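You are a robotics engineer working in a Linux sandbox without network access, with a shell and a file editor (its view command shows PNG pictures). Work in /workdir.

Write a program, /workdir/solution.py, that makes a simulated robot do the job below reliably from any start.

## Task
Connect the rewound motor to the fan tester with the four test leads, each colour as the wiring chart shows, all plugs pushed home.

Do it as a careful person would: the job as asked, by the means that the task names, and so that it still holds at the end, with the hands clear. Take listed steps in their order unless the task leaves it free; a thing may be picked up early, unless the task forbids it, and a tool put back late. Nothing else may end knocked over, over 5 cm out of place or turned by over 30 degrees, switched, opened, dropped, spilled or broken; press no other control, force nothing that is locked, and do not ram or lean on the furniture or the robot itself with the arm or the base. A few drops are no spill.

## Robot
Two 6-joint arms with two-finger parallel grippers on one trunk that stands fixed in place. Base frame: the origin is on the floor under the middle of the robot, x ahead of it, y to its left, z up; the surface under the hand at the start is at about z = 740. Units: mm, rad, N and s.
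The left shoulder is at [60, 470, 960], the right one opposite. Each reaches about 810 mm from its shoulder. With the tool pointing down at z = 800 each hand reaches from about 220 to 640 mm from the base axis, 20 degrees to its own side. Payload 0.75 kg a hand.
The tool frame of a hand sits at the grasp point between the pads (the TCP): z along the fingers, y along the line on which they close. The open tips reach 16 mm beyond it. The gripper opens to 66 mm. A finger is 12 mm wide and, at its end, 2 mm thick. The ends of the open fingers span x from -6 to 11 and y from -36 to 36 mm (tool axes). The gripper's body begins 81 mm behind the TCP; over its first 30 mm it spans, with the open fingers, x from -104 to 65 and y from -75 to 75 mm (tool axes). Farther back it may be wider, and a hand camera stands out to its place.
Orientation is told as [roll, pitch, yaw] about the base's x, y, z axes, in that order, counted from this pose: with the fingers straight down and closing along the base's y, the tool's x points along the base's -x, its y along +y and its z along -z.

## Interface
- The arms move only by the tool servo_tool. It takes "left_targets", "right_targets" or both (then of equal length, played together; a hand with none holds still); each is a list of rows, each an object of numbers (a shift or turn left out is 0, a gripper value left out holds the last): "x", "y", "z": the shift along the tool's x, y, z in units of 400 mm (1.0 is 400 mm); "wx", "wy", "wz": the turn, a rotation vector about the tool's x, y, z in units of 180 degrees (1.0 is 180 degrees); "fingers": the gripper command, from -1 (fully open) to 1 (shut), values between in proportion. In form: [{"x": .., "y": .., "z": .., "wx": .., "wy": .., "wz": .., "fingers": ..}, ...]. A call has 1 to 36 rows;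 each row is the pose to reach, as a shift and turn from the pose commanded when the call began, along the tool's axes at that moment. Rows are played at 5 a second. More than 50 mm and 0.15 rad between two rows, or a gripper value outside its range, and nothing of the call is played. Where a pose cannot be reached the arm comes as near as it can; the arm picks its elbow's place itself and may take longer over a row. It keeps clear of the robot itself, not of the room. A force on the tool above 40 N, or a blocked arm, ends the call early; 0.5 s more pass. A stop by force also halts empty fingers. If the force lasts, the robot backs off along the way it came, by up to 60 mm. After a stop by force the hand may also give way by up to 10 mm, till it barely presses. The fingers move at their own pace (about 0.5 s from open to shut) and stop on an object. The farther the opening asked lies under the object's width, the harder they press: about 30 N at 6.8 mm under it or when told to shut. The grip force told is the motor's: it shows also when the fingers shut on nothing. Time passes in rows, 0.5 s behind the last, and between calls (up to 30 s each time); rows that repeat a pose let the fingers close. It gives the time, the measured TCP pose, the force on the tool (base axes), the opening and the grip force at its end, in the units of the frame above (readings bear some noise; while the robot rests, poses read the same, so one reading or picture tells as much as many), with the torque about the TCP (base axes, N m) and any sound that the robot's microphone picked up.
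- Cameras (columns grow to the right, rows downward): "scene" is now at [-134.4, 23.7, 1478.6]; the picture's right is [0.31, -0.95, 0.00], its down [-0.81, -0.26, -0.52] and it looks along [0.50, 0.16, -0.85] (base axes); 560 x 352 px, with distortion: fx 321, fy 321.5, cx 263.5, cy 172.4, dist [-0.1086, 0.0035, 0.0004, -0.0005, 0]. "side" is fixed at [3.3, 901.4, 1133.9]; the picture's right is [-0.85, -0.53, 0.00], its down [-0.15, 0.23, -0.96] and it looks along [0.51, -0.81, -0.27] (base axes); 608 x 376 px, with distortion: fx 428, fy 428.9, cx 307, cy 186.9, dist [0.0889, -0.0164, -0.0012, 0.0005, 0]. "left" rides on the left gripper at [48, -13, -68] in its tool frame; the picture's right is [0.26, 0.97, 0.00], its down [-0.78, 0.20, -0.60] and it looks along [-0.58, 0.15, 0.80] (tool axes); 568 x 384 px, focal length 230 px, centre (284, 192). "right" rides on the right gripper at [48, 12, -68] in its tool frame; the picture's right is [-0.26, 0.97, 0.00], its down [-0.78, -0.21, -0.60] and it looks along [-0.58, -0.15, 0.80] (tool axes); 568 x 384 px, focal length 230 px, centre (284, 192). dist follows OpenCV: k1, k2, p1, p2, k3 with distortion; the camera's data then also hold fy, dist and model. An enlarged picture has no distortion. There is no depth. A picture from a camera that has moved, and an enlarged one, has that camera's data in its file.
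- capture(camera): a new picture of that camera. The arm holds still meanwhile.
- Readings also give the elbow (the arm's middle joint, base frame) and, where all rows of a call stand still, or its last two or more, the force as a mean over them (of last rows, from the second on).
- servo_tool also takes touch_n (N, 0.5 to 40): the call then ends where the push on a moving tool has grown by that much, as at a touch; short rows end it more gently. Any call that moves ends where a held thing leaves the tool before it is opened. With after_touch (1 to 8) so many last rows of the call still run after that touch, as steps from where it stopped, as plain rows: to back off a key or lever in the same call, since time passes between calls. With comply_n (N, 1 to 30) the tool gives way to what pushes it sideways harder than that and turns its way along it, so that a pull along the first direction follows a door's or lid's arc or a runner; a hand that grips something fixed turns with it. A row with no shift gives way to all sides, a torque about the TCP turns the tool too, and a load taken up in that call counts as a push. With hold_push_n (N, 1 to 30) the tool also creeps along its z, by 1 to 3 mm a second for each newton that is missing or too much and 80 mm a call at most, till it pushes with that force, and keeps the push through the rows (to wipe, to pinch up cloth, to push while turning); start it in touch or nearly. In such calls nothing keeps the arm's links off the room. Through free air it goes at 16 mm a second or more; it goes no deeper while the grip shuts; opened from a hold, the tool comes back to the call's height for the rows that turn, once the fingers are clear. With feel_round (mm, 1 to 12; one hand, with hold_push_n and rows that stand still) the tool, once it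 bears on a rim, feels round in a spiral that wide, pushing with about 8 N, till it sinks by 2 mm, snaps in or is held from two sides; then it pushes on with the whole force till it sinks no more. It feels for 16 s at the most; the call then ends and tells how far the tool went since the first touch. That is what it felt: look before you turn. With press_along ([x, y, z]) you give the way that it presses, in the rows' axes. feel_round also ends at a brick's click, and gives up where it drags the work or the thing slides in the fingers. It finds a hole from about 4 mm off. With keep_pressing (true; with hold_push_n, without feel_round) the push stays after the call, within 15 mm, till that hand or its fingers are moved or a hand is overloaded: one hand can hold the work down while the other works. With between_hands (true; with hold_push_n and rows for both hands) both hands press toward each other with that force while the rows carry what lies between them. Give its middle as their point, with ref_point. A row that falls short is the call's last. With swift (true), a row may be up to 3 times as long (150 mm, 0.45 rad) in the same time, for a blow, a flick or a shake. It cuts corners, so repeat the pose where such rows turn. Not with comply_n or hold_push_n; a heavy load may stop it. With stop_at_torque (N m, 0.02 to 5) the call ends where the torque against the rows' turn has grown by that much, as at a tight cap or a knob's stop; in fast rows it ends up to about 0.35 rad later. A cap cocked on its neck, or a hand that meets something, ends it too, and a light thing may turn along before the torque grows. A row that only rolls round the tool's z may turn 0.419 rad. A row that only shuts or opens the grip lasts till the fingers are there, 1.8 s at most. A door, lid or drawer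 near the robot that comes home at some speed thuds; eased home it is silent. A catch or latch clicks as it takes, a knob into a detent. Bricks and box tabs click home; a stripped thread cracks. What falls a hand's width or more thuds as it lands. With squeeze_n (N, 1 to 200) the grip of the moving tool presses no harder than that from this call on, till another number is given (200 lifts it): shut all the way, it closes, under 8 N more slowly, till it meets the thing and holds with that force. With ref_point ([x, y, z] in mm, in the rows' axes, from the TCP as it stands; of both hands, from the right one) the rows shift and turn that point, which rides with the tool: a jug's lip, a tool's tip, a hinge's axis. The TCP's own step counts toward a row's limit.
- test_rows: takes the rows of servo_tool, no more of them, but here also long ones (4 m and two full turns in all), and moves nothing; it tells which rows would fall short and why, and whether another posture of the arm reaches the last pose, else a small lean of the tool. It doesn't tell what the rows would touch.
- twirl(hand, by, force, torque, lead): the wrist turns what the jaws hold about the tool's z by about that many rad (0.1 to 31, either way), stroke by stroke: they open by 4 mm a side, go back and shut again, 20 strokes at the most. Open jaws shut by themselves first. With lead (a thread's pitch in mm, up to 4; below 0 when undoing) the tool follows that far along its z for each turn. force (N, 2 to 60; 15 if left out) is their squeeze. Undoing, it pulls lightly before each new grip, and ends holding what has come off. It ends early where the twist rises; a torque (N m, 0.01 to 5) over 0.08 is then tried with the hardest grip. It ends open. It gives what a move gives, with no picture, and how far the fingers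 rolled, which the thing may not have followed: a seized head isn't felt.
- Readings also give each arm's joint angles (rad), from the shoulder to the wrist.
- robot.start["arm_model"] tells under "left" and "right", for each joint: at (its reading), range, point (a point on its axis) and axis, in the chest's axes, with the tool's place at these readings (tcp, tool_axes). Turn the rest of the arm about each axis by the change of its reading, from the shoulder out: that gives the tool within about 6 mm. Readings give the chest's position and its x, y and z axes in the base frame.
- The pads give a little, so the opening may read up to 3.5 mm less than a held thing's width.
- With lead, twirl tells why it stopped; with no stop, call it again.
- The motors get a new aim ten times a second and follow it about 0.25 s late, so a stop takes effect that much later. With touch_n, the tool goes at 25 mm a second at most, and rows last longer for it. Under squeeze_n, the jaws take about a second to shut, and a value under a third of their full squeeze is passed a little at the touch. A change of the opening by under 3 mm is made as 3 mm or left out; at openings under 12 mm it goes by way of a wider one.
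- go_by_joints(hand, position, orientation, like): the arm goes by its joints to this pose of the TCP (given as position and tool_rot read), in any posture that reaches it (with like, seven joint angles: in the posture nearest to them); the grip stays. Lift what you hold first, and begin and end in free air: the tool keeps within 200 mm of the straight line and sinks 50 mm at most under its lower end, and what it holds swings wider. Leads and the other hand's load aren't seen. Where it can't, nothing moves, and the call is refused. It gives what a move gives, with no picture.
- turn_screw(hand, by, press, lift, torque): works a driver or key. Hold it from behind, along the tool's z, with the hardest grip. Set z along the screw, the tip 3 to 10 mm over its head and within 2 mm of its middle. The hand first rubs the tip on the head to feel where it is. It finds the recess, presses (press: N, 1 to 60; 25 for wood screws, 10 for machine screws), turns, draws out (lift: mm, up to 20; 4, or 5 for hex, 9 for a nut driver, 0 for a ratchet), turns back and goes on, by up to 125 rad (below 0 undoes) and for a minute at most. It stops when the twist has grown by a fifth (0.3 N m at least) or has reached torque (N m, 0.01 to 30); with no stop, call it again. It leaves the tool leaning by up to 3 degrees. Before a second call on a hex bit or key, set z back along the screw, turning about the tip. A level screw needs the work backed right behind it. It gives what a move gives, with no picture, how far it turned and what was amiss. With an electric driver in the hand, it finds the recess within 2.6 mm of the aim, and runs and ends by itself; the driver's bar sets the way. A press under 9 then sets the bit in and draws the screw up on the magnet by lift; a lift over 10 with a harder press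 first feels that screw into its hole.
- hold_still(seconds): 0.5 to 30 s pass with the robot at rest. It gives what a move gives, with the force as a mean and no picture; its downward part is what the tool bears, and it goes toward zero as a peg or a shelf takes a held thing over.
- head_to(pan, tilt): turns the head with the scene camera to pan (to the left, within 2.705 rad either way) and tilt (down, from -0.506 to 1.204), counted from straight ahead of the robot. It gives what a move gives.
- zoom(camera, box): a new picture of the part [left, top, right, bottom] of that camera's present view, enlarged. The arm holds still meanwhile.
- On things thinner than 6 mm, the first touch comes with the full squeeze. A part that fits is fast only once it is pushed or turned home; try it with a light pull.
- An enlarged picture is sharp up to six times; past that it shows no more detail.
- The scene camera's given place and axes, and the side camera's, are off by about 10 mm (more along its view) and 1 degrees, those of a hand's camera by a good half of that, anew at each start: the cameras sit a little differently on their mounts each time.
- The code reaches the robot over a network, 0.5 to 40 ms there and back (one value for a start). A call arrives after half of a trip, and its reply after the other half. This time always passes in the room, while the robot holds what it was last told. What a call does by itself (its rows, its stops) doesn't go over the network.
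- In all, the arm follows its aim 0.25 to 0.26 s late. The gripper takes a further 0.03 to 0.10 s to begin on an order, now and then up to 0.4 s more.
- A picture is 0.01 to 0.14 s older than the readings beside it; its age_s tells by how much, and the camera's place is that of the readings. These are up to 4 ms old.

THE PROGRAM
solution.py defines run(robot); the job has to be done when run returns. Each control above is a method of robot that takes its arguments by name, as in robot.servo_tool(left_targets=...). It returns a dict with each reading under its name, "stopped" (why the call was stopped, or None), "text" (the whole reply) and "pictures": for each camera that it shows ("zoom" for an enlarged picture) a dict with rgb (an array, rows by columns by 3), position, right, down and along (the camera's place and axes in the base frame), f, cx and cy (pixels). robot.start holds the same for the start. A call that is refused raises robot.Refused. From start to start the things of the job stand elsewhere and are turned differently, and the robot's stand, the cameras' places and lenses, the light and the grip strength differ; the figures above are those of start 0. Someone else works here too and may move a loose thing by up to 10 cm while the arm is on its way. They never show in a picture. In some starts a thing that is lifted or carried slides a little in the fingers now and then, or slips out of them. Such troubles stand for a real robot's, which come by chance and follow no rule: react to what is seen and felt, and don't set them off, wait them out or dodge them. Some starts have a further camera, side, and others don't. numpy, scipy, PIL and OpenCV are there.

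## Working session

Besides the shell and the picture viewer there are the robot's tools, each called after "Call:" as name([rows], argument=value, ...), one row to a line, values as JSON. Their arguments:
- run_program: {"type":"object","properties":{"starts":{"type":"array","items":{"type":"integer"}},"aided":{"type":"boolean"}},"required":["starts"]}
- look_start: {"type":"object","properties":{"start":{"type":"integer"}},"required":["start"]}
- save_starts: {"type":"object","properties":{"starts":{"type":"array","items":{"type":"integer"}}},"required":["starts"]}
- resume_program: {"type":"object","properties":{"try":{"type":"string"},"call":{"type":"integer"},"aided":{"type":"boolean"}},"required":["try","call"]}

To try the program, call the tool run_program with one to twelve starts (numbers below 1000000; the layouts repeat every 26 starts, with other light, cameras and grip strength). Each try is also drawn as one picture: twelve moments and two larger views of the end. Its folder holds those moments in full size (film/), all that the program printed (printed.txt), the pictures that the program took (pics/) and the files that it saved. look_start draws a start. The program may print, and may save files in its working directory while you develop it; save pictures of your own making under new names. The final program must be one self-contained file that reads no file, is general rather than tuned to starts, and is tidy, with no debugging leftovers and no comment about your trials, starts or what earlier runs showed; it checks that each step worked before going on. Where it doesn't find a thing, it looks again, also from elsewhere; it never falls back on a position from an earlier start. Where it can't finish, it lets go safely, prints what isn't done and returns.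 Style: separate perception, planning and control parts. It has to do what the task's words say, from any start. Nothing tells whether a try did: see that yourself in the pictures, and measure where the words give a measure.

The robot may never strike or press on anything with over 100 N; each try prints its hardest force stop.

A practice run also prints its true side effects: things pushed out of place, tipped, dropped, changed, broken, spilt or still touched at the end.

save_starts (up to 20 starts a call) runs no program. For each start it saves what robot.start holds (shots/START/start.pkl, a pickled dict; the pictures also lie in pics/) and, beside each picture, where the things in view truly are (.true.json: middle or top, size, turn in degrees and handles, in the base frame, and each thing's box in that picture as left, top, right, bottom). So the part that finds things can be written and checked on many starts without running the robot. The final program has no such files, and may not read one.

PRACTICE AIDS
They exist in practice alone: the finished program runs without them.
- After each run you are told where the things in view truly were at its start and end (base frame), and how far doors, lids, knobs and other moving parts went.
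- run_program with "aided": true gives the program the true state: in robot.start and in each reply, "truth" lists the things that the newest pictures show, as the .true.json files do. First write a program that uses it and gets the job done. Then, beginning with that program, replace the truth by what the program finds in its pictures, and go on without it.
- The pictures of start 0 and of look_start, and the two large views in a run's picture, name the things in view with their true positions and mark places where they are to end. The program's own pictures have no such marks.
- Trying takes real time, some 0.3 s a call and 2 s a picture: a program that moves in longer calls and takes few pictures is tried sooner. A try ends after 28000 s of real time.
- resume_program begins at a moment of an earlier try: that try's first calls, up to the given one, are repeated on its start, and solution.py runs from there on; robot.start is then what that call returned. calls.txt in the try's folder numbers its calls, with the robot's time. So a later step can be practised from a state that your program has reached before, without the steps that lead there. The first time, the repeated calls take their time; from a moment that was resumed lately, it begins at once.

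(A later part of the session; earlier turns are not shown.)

```bash
cd /workdir; cat dev/src/t_job.py
```

```text
# =================================================================================================
# The job
# =================================================================================================

HEAD_AIMS = ((0.08, 0.8), (0.45, 0.75), (-0.3, 0.75))
PARKING = {side: Pose((320, 540 * sign, 1000), TOOL_DOWN) for side, sign in SIDES.items()}
HAND_STATIONS = (("left", 230, 420), ("left", 230, 200), ("left", 330, 60),
                 ("right", 230, -330), ("right", 230, -120), ("right", 330, -200))
BENCH_MIDDLE, BENCH_EXTENT = (410, 90), (260, 540)
SURE_SCORE, DOUBTFUL_SCORE = 1.08, 0.86
LEAD_REACH, OVER_CORDS = 450.0, BENCH_Z + 135
MOST_ROUNDS, MOST_SETBACKS = 40, 16
MOST_SETBACKS = 9  #DBG


@dataclass
class Task:
    """A loose plug and the socket that it belongs in.

    place is where the search found the plug. sighted tells that a hand's camera has found it
    too, covered that it lay under a cord.
    """
    colour: str
    place: np.ndarray
    plug: Pose
    panel: Panel
    socket: int
    grasp: Grasp = None
    sighted: bool = False
    covered: bool = False


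class Job:
    """What is known of the bench, and the steps that connect the leads."""

    def __init__(self, robot):
        robot = Listener(robot)
        self.heard, self.head = robot.heard, Head(robot)
        self.arms = {side: Arm(robot, side) for side in SIDES}
        self.panels, self.sockets, self.edge = {}, {}, None
        self.bench_views, self.failed, self.reseats = [], [], {}

    @property
    def boxes(self):
        return obstacles(self.panels.values())

    def open_panels(self, colour):
        return [panel for panel in self.panels.values() if colour not in panel.plugs.values()]

    def missing(self):
        """The connections that are still to be made, as (colour, instrument)."""
        made = [(colour, panel.name) for panel in self.panels.values()
                for socket, colour in panel.plugs.items() if socket not in panel.proud]
        return [pair for pair in itertools.product(COLOURS, INSTRUMENT_BLOCKS) if pair not in made]

    def run(self):
        """Work on till everything is connected or there were too many setbacks."""
        setbacks = 0
        for _ in range(MOST_ROUNDS):
            if not self.missing() or setbacks >= MOST_SETBACKS:
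                break
            for step in (self.work, self.withdraw, self.inspect):
                try:
                    step()
                except Setback as setback:
                    print(f"Setback: {setback}.")
                    setbacks += 1

    def work(self):
        """Do the next thing. A plug that stands proud goes first, unless it has withstood three tries."""
        if not self.sockets:
            self.get_ready()
            self.find_panels()
            self.calibrate()
            self.read_chart()
        for panel in self.panels.values():
            self.track_panel(panel)
        loose = any(self.open_panels(colour) for colour in COLOURS)
        for panel in self.panels.values():
            for socket in panel.proud:
                if len(self.reseats.setdefault((panel.name, socket), [])) < 3 or not loose:
                    return self.reseat(panel, socket)
        return self.carry_out(self.choose())

    # ---- moving about

    def travel(self, arm, goal, **options):
        arm.go(*plan_route(arm.side, arm.pose, goal, self.boxes), **options)

    def park(self, arm):
        if np.linalg.norm(arm.pose.position - PARKING[arm.side].position) > 40:
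            self.travel(arm, PARKING[arm.side])

    def take_turn(self, side):
        """The arm on this side, with the other one parked."""
        for other in self.arms.values():
            if other.side != side:
                self.park(other)
        return self.arms[side]

    def withdraw(self):
        """Draw both hands back from whatever they are at and up out of the cords, and park them."""
        for arm in self.arms.values():
            if arm.pose.position[2] < BENCH_Z + 90:
                back = arm.pose @ Pose((0, 0, -70))
                arm.play([back, back.shifted((0, 0, max(OVER_CORDS - back.position[2], 0)))], stride=15.0)
            for _ in range(3):
                try:
                    self.park(arm)
                    break
                except Setback:
                    arm.play([arm.pose.shifted((-30, 0, 60))], stride=15.0)

    def get_ready(self):
        """Calibrate each hand's camera over the bare bench, and clear the head's view."""
        for side, arm in self.arms.items():
            for x, y in ((360, 400), (300, 300), (380, 500)):
                self.travel(arm, Pose((x, y * SIDES[side], 950), TOOL_DOWN), opening=WIDE_OPEN)
                if arm.calibrate():
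                    break
            self.park(arm)

    # ---- looking

    def cameras(self):
        """Cameras to search with, one after another; each is brought into place first."""
        self.head.aim(*HEAD_AIMS[0])
        yield self.head
        for side, x, y in HAND_STATIONS:
            self.travel(self.take_turn(side), Pose((x, y, 950), TOOL_DOWN), opening=WIDE_OPEN)
            yield self.arms[side]
        self.park(self.arms[side])
        for aim in HEAD_AIMS[1:]:
            self.head.aim(*aim)
            yield self.head

    def find_panels(self):
        for camera in self.cameras():
            for y in (80, 280, -120):
                view = camera.look(grid((380, 660), (y - 190, y + 190), (SOCKET_Z,)))
                for score, face in find_socket_rows(view, (520, y), (190, 230)):
                    if all(np.linalg.norm(face.position - p.pose.position) > 100 for p in self.panels.values()):
                        close = camera.look(face @ grid((0,), (-120, 120), (-30, 45)))
                        for _, face in find_socket_rows(close, face.position[:2], (40, 130)):
                            panel = describe_panel(close, fit_upright(close, face))
                            self.panels.setdefault(panel.name, panel)
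                            log("panel", panel.name, score, panel.pose.position, panel.pose.heading / DEG)  #DBG
                if len(self.panels) == 2:
                    return
        raise Setback("the motor's and the tester's sockets were not both found")

    def calibrate(self):
        """Find the joints' offsets and the head's shift, from how each hand sees the panel on its side."""
        sightings = []
        self.adopt(*fit_offsets(sightings))
        for side, panel in zip(SIDES, sorted(self.panels.values(), key=lambda panel: -panel.pose.position[1])):
            self.track_panel(panel)
            arm, by_head = self.take_turn(side), panel.pose.shifted(-self.head.shift)
            for overlook in overlooks(side):
                if risk(side, [panel.pose @ overlook], self.boxes, doubt=20.0) < np.inf:
                    self.travel(arm, panel.pose @ overlook, opening=WIDE_OPEN)
                    if seen := sight_bare_panel(arm, panel):
                        log("GAP", side, fmt(panel.pose.step_to(seen)))  #DBG
                        sightings.append(Sighting(side, arm.reading, by_head, arm.pose.inverse @ seen))
                        self.adopt(*fit_offsets(sightings))
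                    else: log("GAP", side, "not seen")  #DBG
            self.park(arm)
            self.track_panel(panel)
            if np.linalg.norm(panel.pose.position - self.head.shift - by_head.position) > 8:
                raise Setback(f"the {panel.name} was moved while the hand looked at it")

    def adopt(self, offsets, shift):
        """Take on the joints' offsets and the head's shift."""
        log("adopt", offsets["left"] / DEG, offsets["right"] / DEG, shift)  #DBG
        for side, arm in self.arms.items():
            arm.offsets = offsets[side]
        for panel in self.panels.values():
            panel.pose = panel.pose.shifted(shift - self.head.shift)
        self.head.shift = shift

    def read_chart(self):
        middle = np.mean([panel.pose.position for panel in self.panels.values()], 0) + (260, 0, 150)
        for camera in self.cameras():
            bars = find_chart_bars(camera.look(middle + grid((0,), (-450, 450), (-180, 220))), middle)
            if bars:
                view = camera.look(np.concatenate([cube(end, 115) * (0, 1, 1) + (middle[0], 0, 0)
                                                   for bar in bars.values() for end in bar]))
                bars = find_chart_bars(view, middle)
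            if bars:
                sockets = {name: match_words(chart_words(view, bars, end), self.panels[name].words)
                           for end, name in enumerate(("motor", "tester"))}
                log("chart", sockets)  #DBG
                if all(sockets.values()):
                    self.sockets = sockets
                    return
        raise Setback("the wiring chart could not be read")

    def track_panel(self, panel):
        """Look with the head whether an instrument has moved."""
        self.head.aim(*HEAD_AIMS[0])
        panel.pose = follow_panel(self.head.look(panel.pose @ grid((0,), (-200, 200), (-125, 140))), panel)

    def survey_bench(self, camera):
        """Look over the bench anew, with the instruments and the plugs in them left out."""
        tiles = [grid((190, 620), (y - 270, y + 270), (PLUG_Z,)) for y in (320, -130)]
        self.bench_views = [camera.look(tile) for tile in (tiles if camera is self.head else [None])]
        self.edge = self.edge or front_edge(self.bench_views)
        for view, box in itertools.product(self.bench_views, self.boxes[1:]):
            view.hide(np.maximum(box.corners, (-np.inf, -np.inf, BENCH_Z + 22)), 0)

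    def loose_plugs(self, colour, least_score):
        found = [plug for view in self.bench_views for plug in find_plugs(view, colour, BENCH_MIDDLE, BENCH_EXTENT)]
        log("lying", colour, [(s, p.position[:2], p.heading / DEG) for s, p in best_apart(found, 0.8)])  #DBG
        plugs = []
        for score, plug in best_apart(found):
            failures = self.failures(colour, plug.position)
            sighted = any(task.sighted for task in failures)
            if len(failures) < (5 if sighted else 2 if score > SURE_SCORE else 1 if score > least_score else 0):
                plugs.append(plug)
        return plugs

    def check_plugs(self, panel, sockets):
        """Forget those of the sockets' plugs that are not seen standing there, so that they are done again."""
        view = self.head.look(panel.pose @ grid((-120, 0), (-130, 130), (-50, 40)))
        for socket in list(sockets):
            if not shows_plug(view, panel.pose, socket, panel.plugs[socket]):
                del panel.plugs[socket]
                panel.proud.discard(socket)

    def inspect(self):
        """Look at the plugs that stand proud; at all of them once all seems done or one was heard to pop."""
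        thorough = self.heard["pop"] or not self.missing()
        for panel in self.panels.values():
            if thorough or panel.proud:
                self.track_panel(panel)
                self.check_plugs(panel, panel.plugs if thorough else panel.proud)
        self.heard["pop"] = 0

    # ---- choosing

    def failures(self, colour, place):
        """The tasks that came to nothing with a plug of this colour at this place."""
        return [task for task in self.failed if task.colour == colour and np.linalg.norm(task.place - place) < 20]

    def lead_tasks(self, colour, least_score):
        """The loose plugs of a lead with their sockets, each with a rank; the least goes first.

        A plug just towed and those close before the sockets go first, before other leads come to hang over them.
        """
        panels = self.open_panels(colour)
        plugs = self.loose_plugs(colour, least_score)[:len(panels)]

        def way(plug, panel):
            return np.linalg.norm(facing(panel.pose, self.sockets[panel.name][colour], 0, 15).position - plug.position)

        def rank(plug, panel):
            dragged = max(max(way(other, panel) for other in plugs) - LEAD_REACH, 0)
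            towed = any(task.grasp.towing and task.colour == colour and task.panel is panel for task in self.failed[-1:])
            return (remoteness(plug, self.panels.values()) + dragged - 200 * towed
                    + 300 * max(len(self.failures(colour, plug.position)) - 2, 0))

        order = min(itertools.permutations(panels), key=lambda order: sum(map(way, plugs, order)))
        return [(rank(plug, panel), Task(colour, plug.position, plug, panel, self.sockets[panel.name][colour]))
                for plug, panel in zip(plugs, order)]

    def plan(self, task):
        """Give the task a grasp. Tells if there is one."""
        failed = [failure.grasp for failure in self.failures(task.colour, task.place)]
        grasp = plan_pickup(task.plug, task.panel.pose, task.socket, self.boxes, failed, task.covered)
        log("CHOICE", task.colour, task.panel.name, 0.0 if grasp else np.inf, grasp and (grasp.side, grasp.tilt / DEG, grasp.roll / DEG, grasp.skew / DEG, grasp.ahead, grasp.towing), "call", CALLS[0])  #DBG
        task.grasp = grasp or task.grasp
        return grasp is not None

    def choose(self):
        """The next task, with its grasp."""
        for least_score, camera in ((s, camera) for s in (SURE_SCORE, DOUBTFUL_SCORE) for camera in self.cameras()):
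            self.survey_bench(camera)
            ranked = [entry for colour in COLOURS if self.open_panels(colour)
                      for entry in self.lead_tasks(colour, least_score)]
            for _, task in sorted(ranked, key=lambda entry: entry[0]):
                if self.plan(task):
                    return task
        self.failed.clear()
        raise Setback("no loose plug was found within reach")

    # ---- connecting

    def reach_for(self, task):
        """Bring a hand over the plug; returns the plug's pose as that hand sees it.

        The grasp is planned anew where the plug proves to lie elsewhere, out of the grasp's reach,
        the other way round or under a cord.
        """
        for _ in range(4):
            arm = self.take_turn(task.grasp.side)
            self.travel(arm, task.grasp.standoff(task.plug), opening=task.grasp.opening)
            seen, covered = sight_plug(arm, task.colour, task.plug)
            task.sighted, gap = True, task.plug.step_to(seen.level)
            log("SEEN", fmt(gap), strain(arm.side, task.grasp.tool(seen)))  #DBG
            elsewhere = np.linalg.norm(gap[:2]) > 35 or strain(arm.side, task.grasp.tool(seen)) == np.inf
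            if not elsewhere and abs(gap[5]) < np.pi / 2 and (task.covered or not covered):
                return seen
            task.plug = level_pose(*(seen if elsewhere else task.plug).position[:2], PLUG_Z, seen.heading)
            task.covered |= covered
            if not self.plan(task):
                break
        raise Setback(f"the {task.colour} plug can't be taken as it lies")

    def carry_out(self, task):
        """Take the plug and push it home. If it doesn't get into its socket, it is laid on the bench."""
        held = None
        try:
            seen = self.reach_for(task)
            arm = self.arms[task.grasp.side]
            held = take_plug(arm, task.colour, task.grasp, seen, self.boxes)
            if not task.grasp.towing:
                held, view = refit_held(arm, task.colour, held)
                if lies_under_cord(view, task.colour, arm.pose @ held):
                    let_go(arm, held)
                    raise Setback(f"another lead came along with the {task.colour} plug")
                self.connect(arm, task, held)
        except Setback as setback:  #DBG
            log("TROUBLE", setback, "call", CALLS[0])  #DBG
            raise  #DBG
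        finally:
            if task.socket not in task.panel.plugs:
                self.failed.append(task)
                self.lay_aside(self.arms[task.grasp.side], task, held or task.grasp.held)

    def connect(self, arm, task, held):
        if (held.inverse @ FINGERTIPS)[2] > BODY_WIDTH / 2 - 3.5:
            raise Setback(f"the {task.colour} plug is held by too little of it")
        self.track_panel(task.panel)
        cost, approach = plan_insertion(arm.side, held, task.panel.pose, task.socket, self.boxes)
        log("insertion", cost, approach and (approach.wriggle / DEG, approach.roll / DEG))  #DBG
        if cost >= LAYOVER_COST:
            raise Setback(f"the {task.colour} plug has to be taken anew to reach its socket")
        self.travel(arm, lookout(arm.side, task.panel.pose, task.socket, approach.roll), stride=25.0)
        Insertion(arm, task.colour, held, task.panel, task.socket, approach).insert()

    def reseat(self, panel, socket):
        """Take a plug that stands proud anew, and push it home."""
        colour, tried = panel.plugs[socket], self.reseats[panel.name, socket]
        log("RESEAT", colour, panel.name, "call", CALLS[0])  #DBG
        boxes = obstacles(self.panels.values(), (panel.name, socket))
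        cost, (grasp, approach) = plan_regrasp(panel.pose, socket, boxes, tried)
        tried.append(grasp)
        if cost < np.inf:
            arm = self.take_turn(grasp.side)
            self.travel(arm, lookout(arm.side, panel.pose, socket, approach.roll), opening=SOCKET_OPENING + 6)
            Insertion(arm, colour, grasp.held, panel, socket, approach).reseat()
        if socket in panel.proud:
            raise Setback(f"the {colour} plug still stands proud of the {panel.name}")

    def lay_aside(self, arm, task, held):
        """Lay the plug, if the hand holds it, on a free part of the bench or else where it was."""
        try:
            if arm.holding:
                plains = plain_grasps(task.panel.pose, task.socket, self.boxes)
                place = plan_layover(arm.side, arm.pose, held, plains, self.boxes, self.edge,
                                     clutter_gauge(self.bench_views, task.colour))
                log("lay aside", place and (place.position, place.heading / DEG))  #DBG
                self.travel(arm, (place or task.plug).shifted((0, 0, 50)) @ held.inverse, stride=25.0)
                arm.settle((place or task.plug).shifted((0, 0, 28)) @ held.inverse, 3.0)
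        finally:
            let_go(arm, held)


def run(robot):
    job = Job(robot)
    job.run()
    for colour, name in job.missing():
        print(f"Not done: the {colour} lead is not plugged into the {name}.")
    if not job.missing():
        print("All eight plugs are home, as the wiring chart shows.")
```

```bash
cd /workdir; cat dev/src/p_skills.py dev/src/m_arm.py
```

```text
# =================================================================================================
# Control: taking a plug and putting it into a socket
# =================================================================================================

def holds_plug(arm):
    return BODY_WIDTH - 4 < arm.opening < BODY_WIDTH + 1.5


def sight_plug(arm, colour, expected):
    """The plug near its expected pose as the hand's camera sees it, and whether a cord lies over it."""
    view = arm.look(cube(expected.position, 75))
    found = find_plugs(view, colour, expected.position[:2], (100, 100))
    log("sight", [(s, p.position - expected.position, wrapped(p.heading - expected.heading) / DEG) for s, p in found])  #DBG
    for score, plug in found:
        askew = wrapped(2 * (plug.heading - expected.heading)) / 2
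        if np.linalg.norm(plug.position - expected.position) < (85 if score > 1.0 else 40) and abs(askew) < 25 * DEG:
            guess = level_pose(*plug.position, expected.heading + askew)
            plug, view = refit_plug(arm, colour, guess, rough=True)
            if plug is not guess:
                if lies_reversed(view, colour, plug):
                    plug = plug @ Pose(axes=turn("z", np.pi))
                return plug, lies_under_cord(view, colour, plug)
    raise Setback(f"the {colour} plug is not where it was seen")


def refit_plug(arm, colour, plug, rough=False):
    """The lying plug's pose from a close look, and that view. The pose stays if the look tells nothing."""
    spread = (10, 10, 8, 0.05, 0.05, 0.2) if rough else (4, 4, 3, 0.05, 0.05, 0.05)
    for reach, window in ((15, 32), (36, 52)) if rough else ((15, 22),):
        view = arm.look(cube(plug.position, window))
        fit = fit_lying_plug(view, colour, plug, spread, reach)
        log("refit", fit.pose.position, Rotation.from_matrix(fit.pose.axes).as_euler("ZXY") / DEG, fit.share, fit.count)  #DBG
        dbg(view, "plug", plugpts(view, fit.pose))  #DBG
        if fit.share > 0.55 and fit.count > 30:
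            return fit.pose, view
    return plug, view


def get_astride(arm, colour, grasp, plug):
    """From above, lower the open fingers to the bench at both sides of the plug.

    Where they land on something, such as another lead, they try a little farther along. Returns
    about the pose that the plug will have in the tool frame.
    """
    for shift, highest in ((0, 4), (3, 4), (-2, 4)) if grasp.by_pin else ((0, 4), (-7, 5), (6, 6.5)):
        trial = replace(grasp, ahead=grasp.ahead + shift)
        arm.settle(trial.tool(plug, 28), 3.0, 2)
        plug, _ = refit_plug(arm, colour, plug)
        arm.edge_to(trial.tool(plug, 17), DOWN, FINGERTIPS, 1.5, 3)
        arm.land(trial.tool(plug), np.arange(4.5, -5, -1.5))
        plug, _ = refit_plug(arm, colour, plug)
        along, aside, above = (arm.pose @ FINGERTIPS - trial.tool(plug) @ FINGERTIPS) @ plug.level.axes
        log("astride", along, aside, above, arm.force)  #DBG
        if abs(along) < (3.5 if grasp.by_pin else 6) and abs(aside) < 6 and above < highest:
            return trial.held @ Pose((-along, 0, -above))
        arm.go(arm.pose.shifted((0, 0, 36)), stride=10.0)
    raise Setback(f"the fingers did not get astride the {colour} plug")


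def take_plug(arm, colour, grasp, plug, boxes):
    """From the grasp's standoff, pick the sighted plug up. Returns about its pose in the tool frame."""
    arm.settle(grasp.tool(plug, 55), 4.0, 2)
    plug, view = refit_plug(arm, colour, plug, rough=True)
    if lies_reversed(view, colour, plug):
        raise Setback(f"the {colour} plug lies the other way round")
    if abs(plug_roll(plug)) > 15 * DEG and not grasp.by_pin:
        cost, suited = plan_grasp(grasp.squared, plug, boxes)
        log("ROLLED", plug_roll(plug) / DEG, cost, suited and suited.roll / DEG)  #DBG
        if cost < np.inf:
            grasp = suited
            arm.go(grasp.tool(plug, 55), opening=grasp.opening)
            plug, _ = refit_plug(arm, colour, plug, rough=True)
    held = get_astride(arm, colour, grasp, plug)
    arm.play([arm.pose.shifted(grasp.sinkage * DOWN)] * 4, 0.0, squeeze_n=10)
    log("soft width", arm.opening, arm.force)  #DBG
    arm.grip(0.0, squeeze_n=200)
    log("width", arm.opening, arm.force)  #DBG
    if not arm.holding or arm.opening > BODY_WIDTH + 6:
        arm.grip(grasp.opening)
        raise Setback(f"the fingers did not close on the {colour} plug alone")
    arm.go(*plan_lift(grasp, arm.pose, plug, boxes), stride=12.0)
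    return held


def let_go(arm, held):
    """Lower the plug, if the hand holds it, till it rests on the bench, and open the fingers."""
    if arm.holding:
        resting = arm.pose.shifted(((arm.pose @ held).position[2] - PLUG_Z) * DOWN)
        if not arm.play([resting.shifted((0, 0, 14))], stride=8.0, touch_n=15):
            arm.land(resting, np.arange(8, -25, -2.5))
    if arm.opening < SOCKET_OPENING - 3:
        arm.grip(SOCKET_OPENING)


def refit_held(arm, colour, held):
    """The held plug's pose in the tool frame from a close look, and that view."""
    view = arm.look(cube(arm.pose @ held @ (8, 0, 0), 16))
    fit = fit_held_plug(view, colour, held)
    log("held", fmt(held.step_to(fit.pose)), "abs", fmt(Grasp("left", 20 * DEG).held.step_to(fit.pose)), fit.share, fit.count)  #DBG
    dbg(view, "held", plugpts(view, arm.pose @ fit.pose))  #DBG
    if not holds_plug(arm) or fit.count < 20 or fit.share < 0.5 or fit.pose.axes[2, 0] > np.sin(43 * DEG):
        raise Setback(f"the {colour} plug does not sit well in the fingers")
    return fit.pose, view


def refit_standing(arm, colour, plug):
    """The pose of a plug in its socket from a close look. It keeps the axes given."""
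    view = arm.look(cube(plug.position, 26))
    fit = fit_lying_plug(view, colour, plug, (10, 10, 10, 0.4, 0.05, 0.05))
    log("standing fit", fit.pose.position, Rotation.from_matrix(fit.pose.axes).as_euler("ZYX") / DEG, fit.share, fit.count)  #DBG
    dbg(view, "plug", plugpts(view, fit.pose))  #DBG
    if fit.share < 0.45:
        raise Setback(f"the {colour} plug is not seen in its socket")
    return Pose(fit.pose.position, plug.axes)


def sight_bare_panel(arm, panel):
    """A panel's pose as the empty hand sees it from an overlook, or None if its words are not read."""
    face = panel.pose
    for doubt in (45, 5):
        view = arm.look(face @ grid((-doubt, doubt), (-110 - doubt, 110 + doubt), (-20, 40)))
        face, _, read = locate_sockets(view, panel, face)
    return face if read else None


class Insertion:
    """Brings a held plug from the lookout into its socket.

    face is the panel's pose as this hand sees it, which is some millimetres from the head's.
    """

    def __init__(self, arm, colour, held, panel, socket, approach):
        self.arm, self.colour, self.held = arm, colour, held
        self.panel, self.socket, self.roll, self.wriggle = panel, socket, approach.roll, approach.wriggle
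        self.face, self.bias, self.snaps = panel.pose, np.array(SIGHT_BIAS), arm.robot.heard["snap"]

    @property
    def snapped(self):
        return self.arm.robot.heard["snap"] > self.snaps

    @property
    def inward(self):
        return self.face.axes[:, 0]

    @property
    def tip(self):
        """The pin's tip from the middle of the hole's mouth, in the panel's axes."""
        seen = self.face.inverse @ self.arm.pose @ self.held @ (PIN_TIP, 0, 0)
        return seen + self.bias - (0, SOCKET_Y[self.socket], 0)

    def tool_at(self, gap):
        return facing(self.face @ Pose(-self.bias), self.socket, self.roll, gap) @ self.held.inverse

    def start_push(self):
        """A push into the panel at the pin's tip or, once that is inside, at the hole's mouth."""
        return Push(self.arm, self.inward, self.arm.pose @ self.held @ (PIN_TIP - max(self.tip[0], 0), 0, 0))

    def insert(self):
        """Put the held plug into the socket, push it home and let go."""
        self.sight_panel()
        self.come_near()
        for _ in range(8):
            if self.line_up():
                push = self.start_push()
                if self.enter(push):
                    self.panel.plugs[self.socket] = self.colour
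                    self.panel.proud.add(self.socket)
                    return self.seat(push)
                try:
                    self.learn_from_miss()
                finally:
                    push.apply(0, push.travel - 6)
        raise Setback(f"the {self.colour} plug's pin did not find its hole")

    def reseat(self):
        """With open fingers, take hold of the plug that stands proud in the socket, push it home and let go."""
        self.sight_panel()
        plug = facing(self.face, self.socket, self.roll, -PROUD_DEPTH)
        for above in (45, 18):
            self.arm.settle(plug.shifted((0, 0, above)) @ self.held.inverse, 2.0)
            plug = refit_standing(self.arm, self.colour, plug)
        self.arm.edge_to(plug.shifted((0, 0, 14)) @ self.held.inverse, DOWN, FINGERTIPS, 1.5, 3)
        self.arm.go(plug @ self.held.inverse, stride=4.0)
        self.arm.grip(0.0)
        self.seat(self.start_push())

    def seat(self, push):
        """Press the plug home and let go."""
        try:
            if self.arm.holding:
                self.press(push)
        finally:
            self.arm.grip(SOCKET_OPENING)
            if self.snapped:
                self.panel.proud.discard(self.socket)

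    def sight_panel(self):
        """Find the row of sockets, looking again from higher up while its words are hidden."""
        for shift in ((0, 0, 35), (0, -45 * SIDES[self.arm.side], 0), None):
            view = self.arm.look(self.face @ grid((-15, 15), (-125, 125), (-30, 45)))
            hide_plug(view, self.arm.pose @ self.held)
            face, likeness, read = locate_sockets(view, self.panel, self.face)
            if read or (not shift and likeness > 0.8):
                log("twist", fmt(self.face.step_to(face)))  #DBG
                self.face = face
                return
            if shift:
                self.arm.go(self.arm.pose.shifted(self.face.axes @ shift), stride=15.0)
        raise Setback(f"the {self.panel.name}'s sockets are not where they were seen")

    def measure(self):
        """Look at the plug and the sockets anew. Tells if enough of the sockets was seen.

        A single ring tells little of its distance, so the fit keeps close to the pose known so far.
        """
        wide = self.arm.look(self.face @ grid((0,), (-85, 85), (-15, 15)))
        self.held, close = refit_held(self.arm, self.colour, self.held)
        for view in (wide, close):
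            hide_plug(view, self.arm.pose @ self.held)
            hide_standing_plugs(view, self.face, self.panel.plugs.keys() - {self.socket})
        shifts = sorted(grid(*[(0, 7, -7, 14, -14)] * 2, (0,)), key=np.linalg.norm)
        fit = best_fit((fit_sockets([close, wide], self.face @ Pose(shift), (1, 1, 1, 0.01, 0.01, 0.01),
                                    (6, 4, 2, 1, 1), self.face) for shift in shifts), 0.6)
        dbg(close, "near", ringpts(fit.pose) + plugpts(close, self.arm.pose @ self.held)); dbg(wide, "wide", ringpts(fit.pose))  #DBG
        log("measure", fmt(self.face.step_to(fit.pose)), fit.share, fit.count)  #DBG
        seen = fit.share > 0.35 and fit.count >= 15
        if seen:
            self.face = fit.pose
        log("  tip", self.tip)  #DBG
        return seen

    def leeway(self):
        """The extra gap to keep while the hand has still to turn, since the readings' error changes with that."""
        return max(45 * np.linalg.norm(self.arm.pose.step_to(self.tool_at(0))[3:]) - 4, 0)

    def come_near(self):
        """Come down before the socket and find it again, stepping aside where a finger hides it."""
        gap = 15 + self.leeway()
        for aside in (0, 8, 14):
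            shift = -aside * SIDES[self.arm.side] * self.face.axes[:, 1]
            self.arm.settle(self.tool_at(gap).shifted(shift), 4.0, 2)
            if self.measure():
                return
        raise Setback(f"the {self.panel.name}'s sockets are out of sight")

    def line_up(self):
        """Bring the pin just before the hole. Tells if it is seen there."""
        self.arm.edge_to(self.tool_at(5 + self.leeway()), self.inward, self.held @ (PIN_TIP, 0, 0), 0.6)
        self.measure()
        return np.linalg.norm(self.tip[1:]) < 1.0 and self.tip[0] > -9

    def enter(self, push):
        """Ease the pin in, with little force if it misses. Tells if it went in."""
        gap = -self.tip[0]
        for depth in (-1.0, 1.5, 3.5, 5.5, 7.0):
            stopped = push.apply(0.6 * max(depth, 0), gap + depth)
            log("  enter", depth, self.tip, self.arm.force @ self.face.axes)  #DBG
            if stopped or (depth > 2 and self.tip[0] < depth - 2.8):
                break
        log("entered?", self.tip, self.arm.force @ self.face.axes)  #DBG
        return self.tip[0] > 3.0

    def learn_from_miss(self):
        """A pin that stands on the face shows how deep the camera misjudges it."""
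        self.measure()
        if abs(self.tip[0]) < 3:
            sight = self.held @ (PIN_TIP, 0, 0) - self.arm.mount.position
            sight = self.arm.pose.axes @ sight @ self.face.axes
            self.bias -= 0.5 * sight * (self.tip[0] - 0.5) / sight[0]
        log("MISSED, bias", self.bias, self.tip)  #DBG

    def press(self, push):
        """Push while rolling the plug to and fro till it snaps home, and let the arm go slack again.

        The rolling frees the pin of its friction, so that it creeps in under less force than would
        slide the instrument. The force is only raised as far as that creeping needs.
        """
        farthest = push.travel + np.clip(PIN_LENGTH - self.tip[0], 5, PIN_LENGTH) + 14
        force, pace, travels = 3.0, 0.3 + 2.4 * self.wriggle, [push.travel] * 2
        for stroke in range(70):
            part = min((stroke + 1) / 4, 1)
            stopped = push.stroke(part * force, part * self.wriggle * (-1) ** stroke)
            travels.append(push.travel)
            log("  press", force, push.travel, push.sway @ self.face.axes * 0.42, self.arm.force @ self.face.axes)  #DBG
            if stopped or self.snapped or push.travel > farthest:
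                break
            force = np.clip(force + np.clip(pace - (travels[-1] - travels[-3]) / 2, -0.5, 0.4), 3, 20)
        log("PUSH", self.panel.name, self.socket, self.arm.side, "snap", int(self.snapped), "F", force, "strokes", stroke + 1, "travel", push.travel - travels[0])  #DBG
        if not stopped:
            if not self.snapped:
                push.stroke(3, 0.0)
            push.apply(0, push.travel - 0.3 * force)
        log("  slack", self.tip, self.arm.force @ self.face.axes)  #DBG

# =================================================================================================
# Control: cameras and arms
# =================================================================================================

class Setback(Exception):
    """A step did not work out."""


class Listener:
    """Passes calls on to the robot, and counts how often a plug is heard to snap home or to pop out."""

    def __init__(self, robot):
        self.robot, self.start, self.heard = robot, robot.start, {"snap": 0, "pop": 0}

    def __getattr__(self, control):
        def call(**arguments):
            try:
                reply = getattr(self.robot, control)(**arguments)
            except self.robot.Refused as refusal:
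                raise Setback(f"{control} was refused: {refusal}") from refusal
            for line, sound in itertools.product(reply["text"].splitlines(), self.heard):
                self.heard[sound] += line.startswith("heard") and sound in line
            trace(control, reply)  #DBG
            return reply
        return call


def cube(centre, half):
    return centre + grid(*[(-half, half)] * 3)


def zoom_on(robot, name, present, points):
    """An enlarged picture of the part of a camera's present view that holds the points."""
    pixels = np.clip(present.project(points), 0, present.size)
    low, high = pixels.min(0), pixels.max(0)
    extent = present.size * np.clip(((high - low) / present.size).max(), 1 / 6, 1.0)
    corner = np.clip((low + high - extent) / 2, 0, present.size - extent)
    return robot.zoom(camera=name, box=[int(v) for v in np.r_[corner, corner + extent]])["pictures"]["zoom"]


class Head:
    """The head with the scene camera. Things truly lie by the shift from where it sees them."""

    def __init__(self, robot):
        self.robot, self.angles, self.present, self.shift = robot, None, None, np.zeros(3)

    def aim(self, pan, tilt):
        if self.angles != (pan, tilt):
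            self.robot.head_to(pan=pan, tilt=tilt)
            self.angles, self.present = (pan, tilt), View(self.robot.capture(camera="scene")["pictures"]["scene"])

    def look(self, points):
        """A view enlarged about the points."""
        picture = zoom_on(self.robot, "scene", self.present, points - self.shift)
        return View(picture, View(picture).camera.shifted(self.shift))


class Arm:
    """One arm with its gripper and camera. Every move is counted from the measured pose.

    The joints truly stand a few degrees from their readings, by the offsets.
    """

    def __init__(self, robot, side):
        self.robot, self.side, self.offsets = robot, side, np.zeros(6)
        self.read(robot.start)
        self.lens = robot.start["pictures"][side]
        self.mount = self.reading.inverse @ View(self.lens).camera

    @property
    def pose(self):
        return offset_pose(self.side, self.reading, self.offsets)

    def read(self, reply):
        axes = Rotation.from_euler("xyz", reply[f"{self.side}_tool_rot"]).as_matrix() @ TOOL_DOWN
        self.reading = Pose(reply[f"{self.side}_position"], axes)
        self.opening = reply[f"{self.side}_grip_width"]
        self.holding = self.opening > 1.0 and reply[f"{self.side}_grip_force"] > 5
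        self.force = np.array(reply[f"{self.side}_contact_force"], float)

    def calibrate(self):
        """Find where the hand's camera truly sits, from the open fingers. Tells if that worked."""
        picture = self.robot.capture(camera=self.side)["pictures"][self.side]
        mount, share = calibrate_hand_camera(picture, self.mount, self.opening)
        log("calibrate", self.side, share)  #DBG
        if share > 0.6:
            self.mount = mount
        return share > 0.75

    def look(self, points=None):
        """A view from the hand's camera: all of it, or enlarged about the points."""
        if points is None:
            picture = self.robot.capture(camera=self.side)["pictures"][self.side]
        else:
            picture = zoom_on(self.robot, self.side, View(self.lens, self.pose @ self.mount), points)
        return View(picture, self.pose @ self.mount, self.pose, self.opening)

    def play(self, poses, opening=None, stride=40.0, **options):
        """Pass through the poses in rows no longer than the stride. Returns why it stopped, or None.

        Rows are shorter where the arm is nearly straight, since a fast elbow reads as a force there.
        """
        poses = [offset_pose(self.side, pose, -self.offsets) for pose in poses]
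        while poses:
            rows, last = [], self.reading
            while poses and len(rows) < 36:
                step = last.step_to(poses[0])
                bend = abs(joint_angles(self.side, poses[0])[2] - joint_angles(self.side, last)[2])
                parts = np.ceil(max(np.linalg.norm(step[:3]) / stride, np.linalg.norm(step[3:]) / 0.13, bend / 0.1))
                last = last.stepped(step / parts) if parts > 1 else poses.pop(0)
                row = self.reading.step_to(last) / np.repeat((400, np.pi), 3)
                rows.append(dict(zip(("x", "y", "z", "wx", "wy", "wz"), row.tolist())))
                if opening is not None:
                    rows[-1]["fingers"] = float(np.clip(1 - opening / 33, -1, 1))
            reply = self.robot.servo_tool(**{f"{self.side}_targets": rows}, **options)
            self.read(reply)
            if reply["stopped"] or (poses and np.linalg.norm(self.reading.step_to(last)[:3]) > 60):
                return reply["stopped"] or "the arm fell short"
        return None

    def go(self, *poses, **options):
        """Pass through the poses in free air."""
        stopped = self.play(poses, **options)
        if stopped:
            raise Setback(f"the {self.side} arm was stopped: {stopped}")

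    def settle(self, goal, tolerance, tries=3):
        """Go to a near pose, and nudge the soft joints on till the readings agree with it."""
        for _ in range(tries):
            step = self.pose.step_to(goal)
            if np.linalg.norm(step[:3]) < tolerance and np.linalg.norm(step[3:]) < 0.02:
                break
            self.go(goal, stride=15.0)

    def grip(self, opening, **options):
        return self.play([self.pose] * 4, opening, **options)

    def edge_to(self, goal, onward, point, tolerance, tries=6):
        """Go to a near pose so that every joint comes in from the side that a move onward needs.

        The joints' friction then holds them all back alike each time, and they go on without slack.
        It is done again till a point of the tool is on its line onward within the tolerance. A miss
        that is left after two tries is half chance, so only half of it is made up for.
        """
        for attempt in range(tries):
            aim = goal if attempt < 2 else goal.stepped(goal.step_to(self.pose) / 2)
            joints = joint_angles(self.side, aim)
            lead = wrapped(joint_angles(self.side, aim.shifted(4 * onward)) - joints)
            run_up = lead + np.where(lead < 0, -1, 1) * JOINT_SLACK
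            self.go(*[arm_frames(self.side, joints - part * run_up)[2] for part in (1, 1, 0.5, 0.15, 0)])
            log("  edge", self.pose @ point - goal @ point, goal.step_to(self.pose)[3:] / DEG)  #DBG
            if np.linalg.norm(np.cross(self.pose @ point - goal @ point, onward)) < tolerance:
                break

    def land(self, goal, heights):
        """Come down through these heights over a pose, till the fingers bear lightly on something."""
        free = self.force[2]
        for height in heights:
            stopped = self.play([goal.shifted((0, 0, height))], stride=4.0, touch_n=15)
            log("  land", height, self.pose.position - goal.position, self.force[2] - free, bool(stopped))  #DBG
            if stopped or self.force[2] - free > 6:
                break
        if self.force[2] - free > 12:
            self.play([self.pose.shifted(-2 * DOWN)])


class Push:
    """A push along a line through a point, from the hand's present pose.

    The joints are soft, so their aims are set ahead by as much as the wanted force bends them,
    and by their friction where they turn back. The readings err, so a point that is held fast
    seems to move as the hand rolls about it; sway holds by how much to a radian, as last felt.
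    """

    def __init__(self, arm, direction, point):
        self.arm, self.direction, self.start, self.aim = arm, direction, arm.pose, arm.pose
        self.point, self.roll = arm.pose.inverse @ point, 0.0
        self.joints = joint_angles(arm.side, arm.pose)
        self.lead = self.ways = self.ways_to(arm.pose.shifted(4 * direction))
        self.sway, self.strokes = np.zeros(3), []

    @property
    def shift(self):
        return self.arm.pose @ self.point - self.start @ self.point

    @property
    def travel(self):
        return (self.shift - self.roll * self.sway) @ self.direction

    def ways_to(self, place):
        return np.sign(wrapped(joint_angles(self.arm.side, place) - self.joints))

    def apply(self, force, travel, roll=None):
        """Push with this force from so far along the line, and so far rolled about it.

        Returns why the arm was stopped, or None.
        """
        arm, pivot, roll = self.arm, Pose(self.start @ self.point), self.roll if roll is None else roll
        step = np.r_[travel * self.direction + roll * self.sway, roll * self.direction]
        place = pivot.stepped(step) @ pivot.inverse @ self.start
        if roll != self.roll:
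            self.ways = self.ways_to(place)
        self.joints, self.roll = joint_angles(arm.side, place), roll
        wrench = force * np.r_[self.direction, np.cross(place.axes @ self.point, self.direction)]
        ahead = jacobian(arm.side, place).T @ wrench / JOINT_STIFFNESS + JOINT_FRICTION * (self.ways - self.lead)
        aim = arm_frames(arm.side, self.joints + ahead)[2]
        change, self.aim = self.aim.inverse @ aim, aim
        return arm.play([arm.pose @ change])

    def stroke(self, force, roll):
        """Roll over to this angle while pushing, and feel the sway. Returns why the arm was stopped, or None."""
        self.strokes = self.strokes or [np.r_[self.roll, self.shift]]
        stopped = self.apply(force, self.travel, roll)
        self.strokes.append(np.r_[roll, self.shift])
        if len(self.strokes) > 2:
            zigzag = np.diff(self.strokes[-3:], 2, axis=0)[0]
            self.sway = np.clip(zigzag[1:] / zigzag[0], -35, 35)
        return stopped
```

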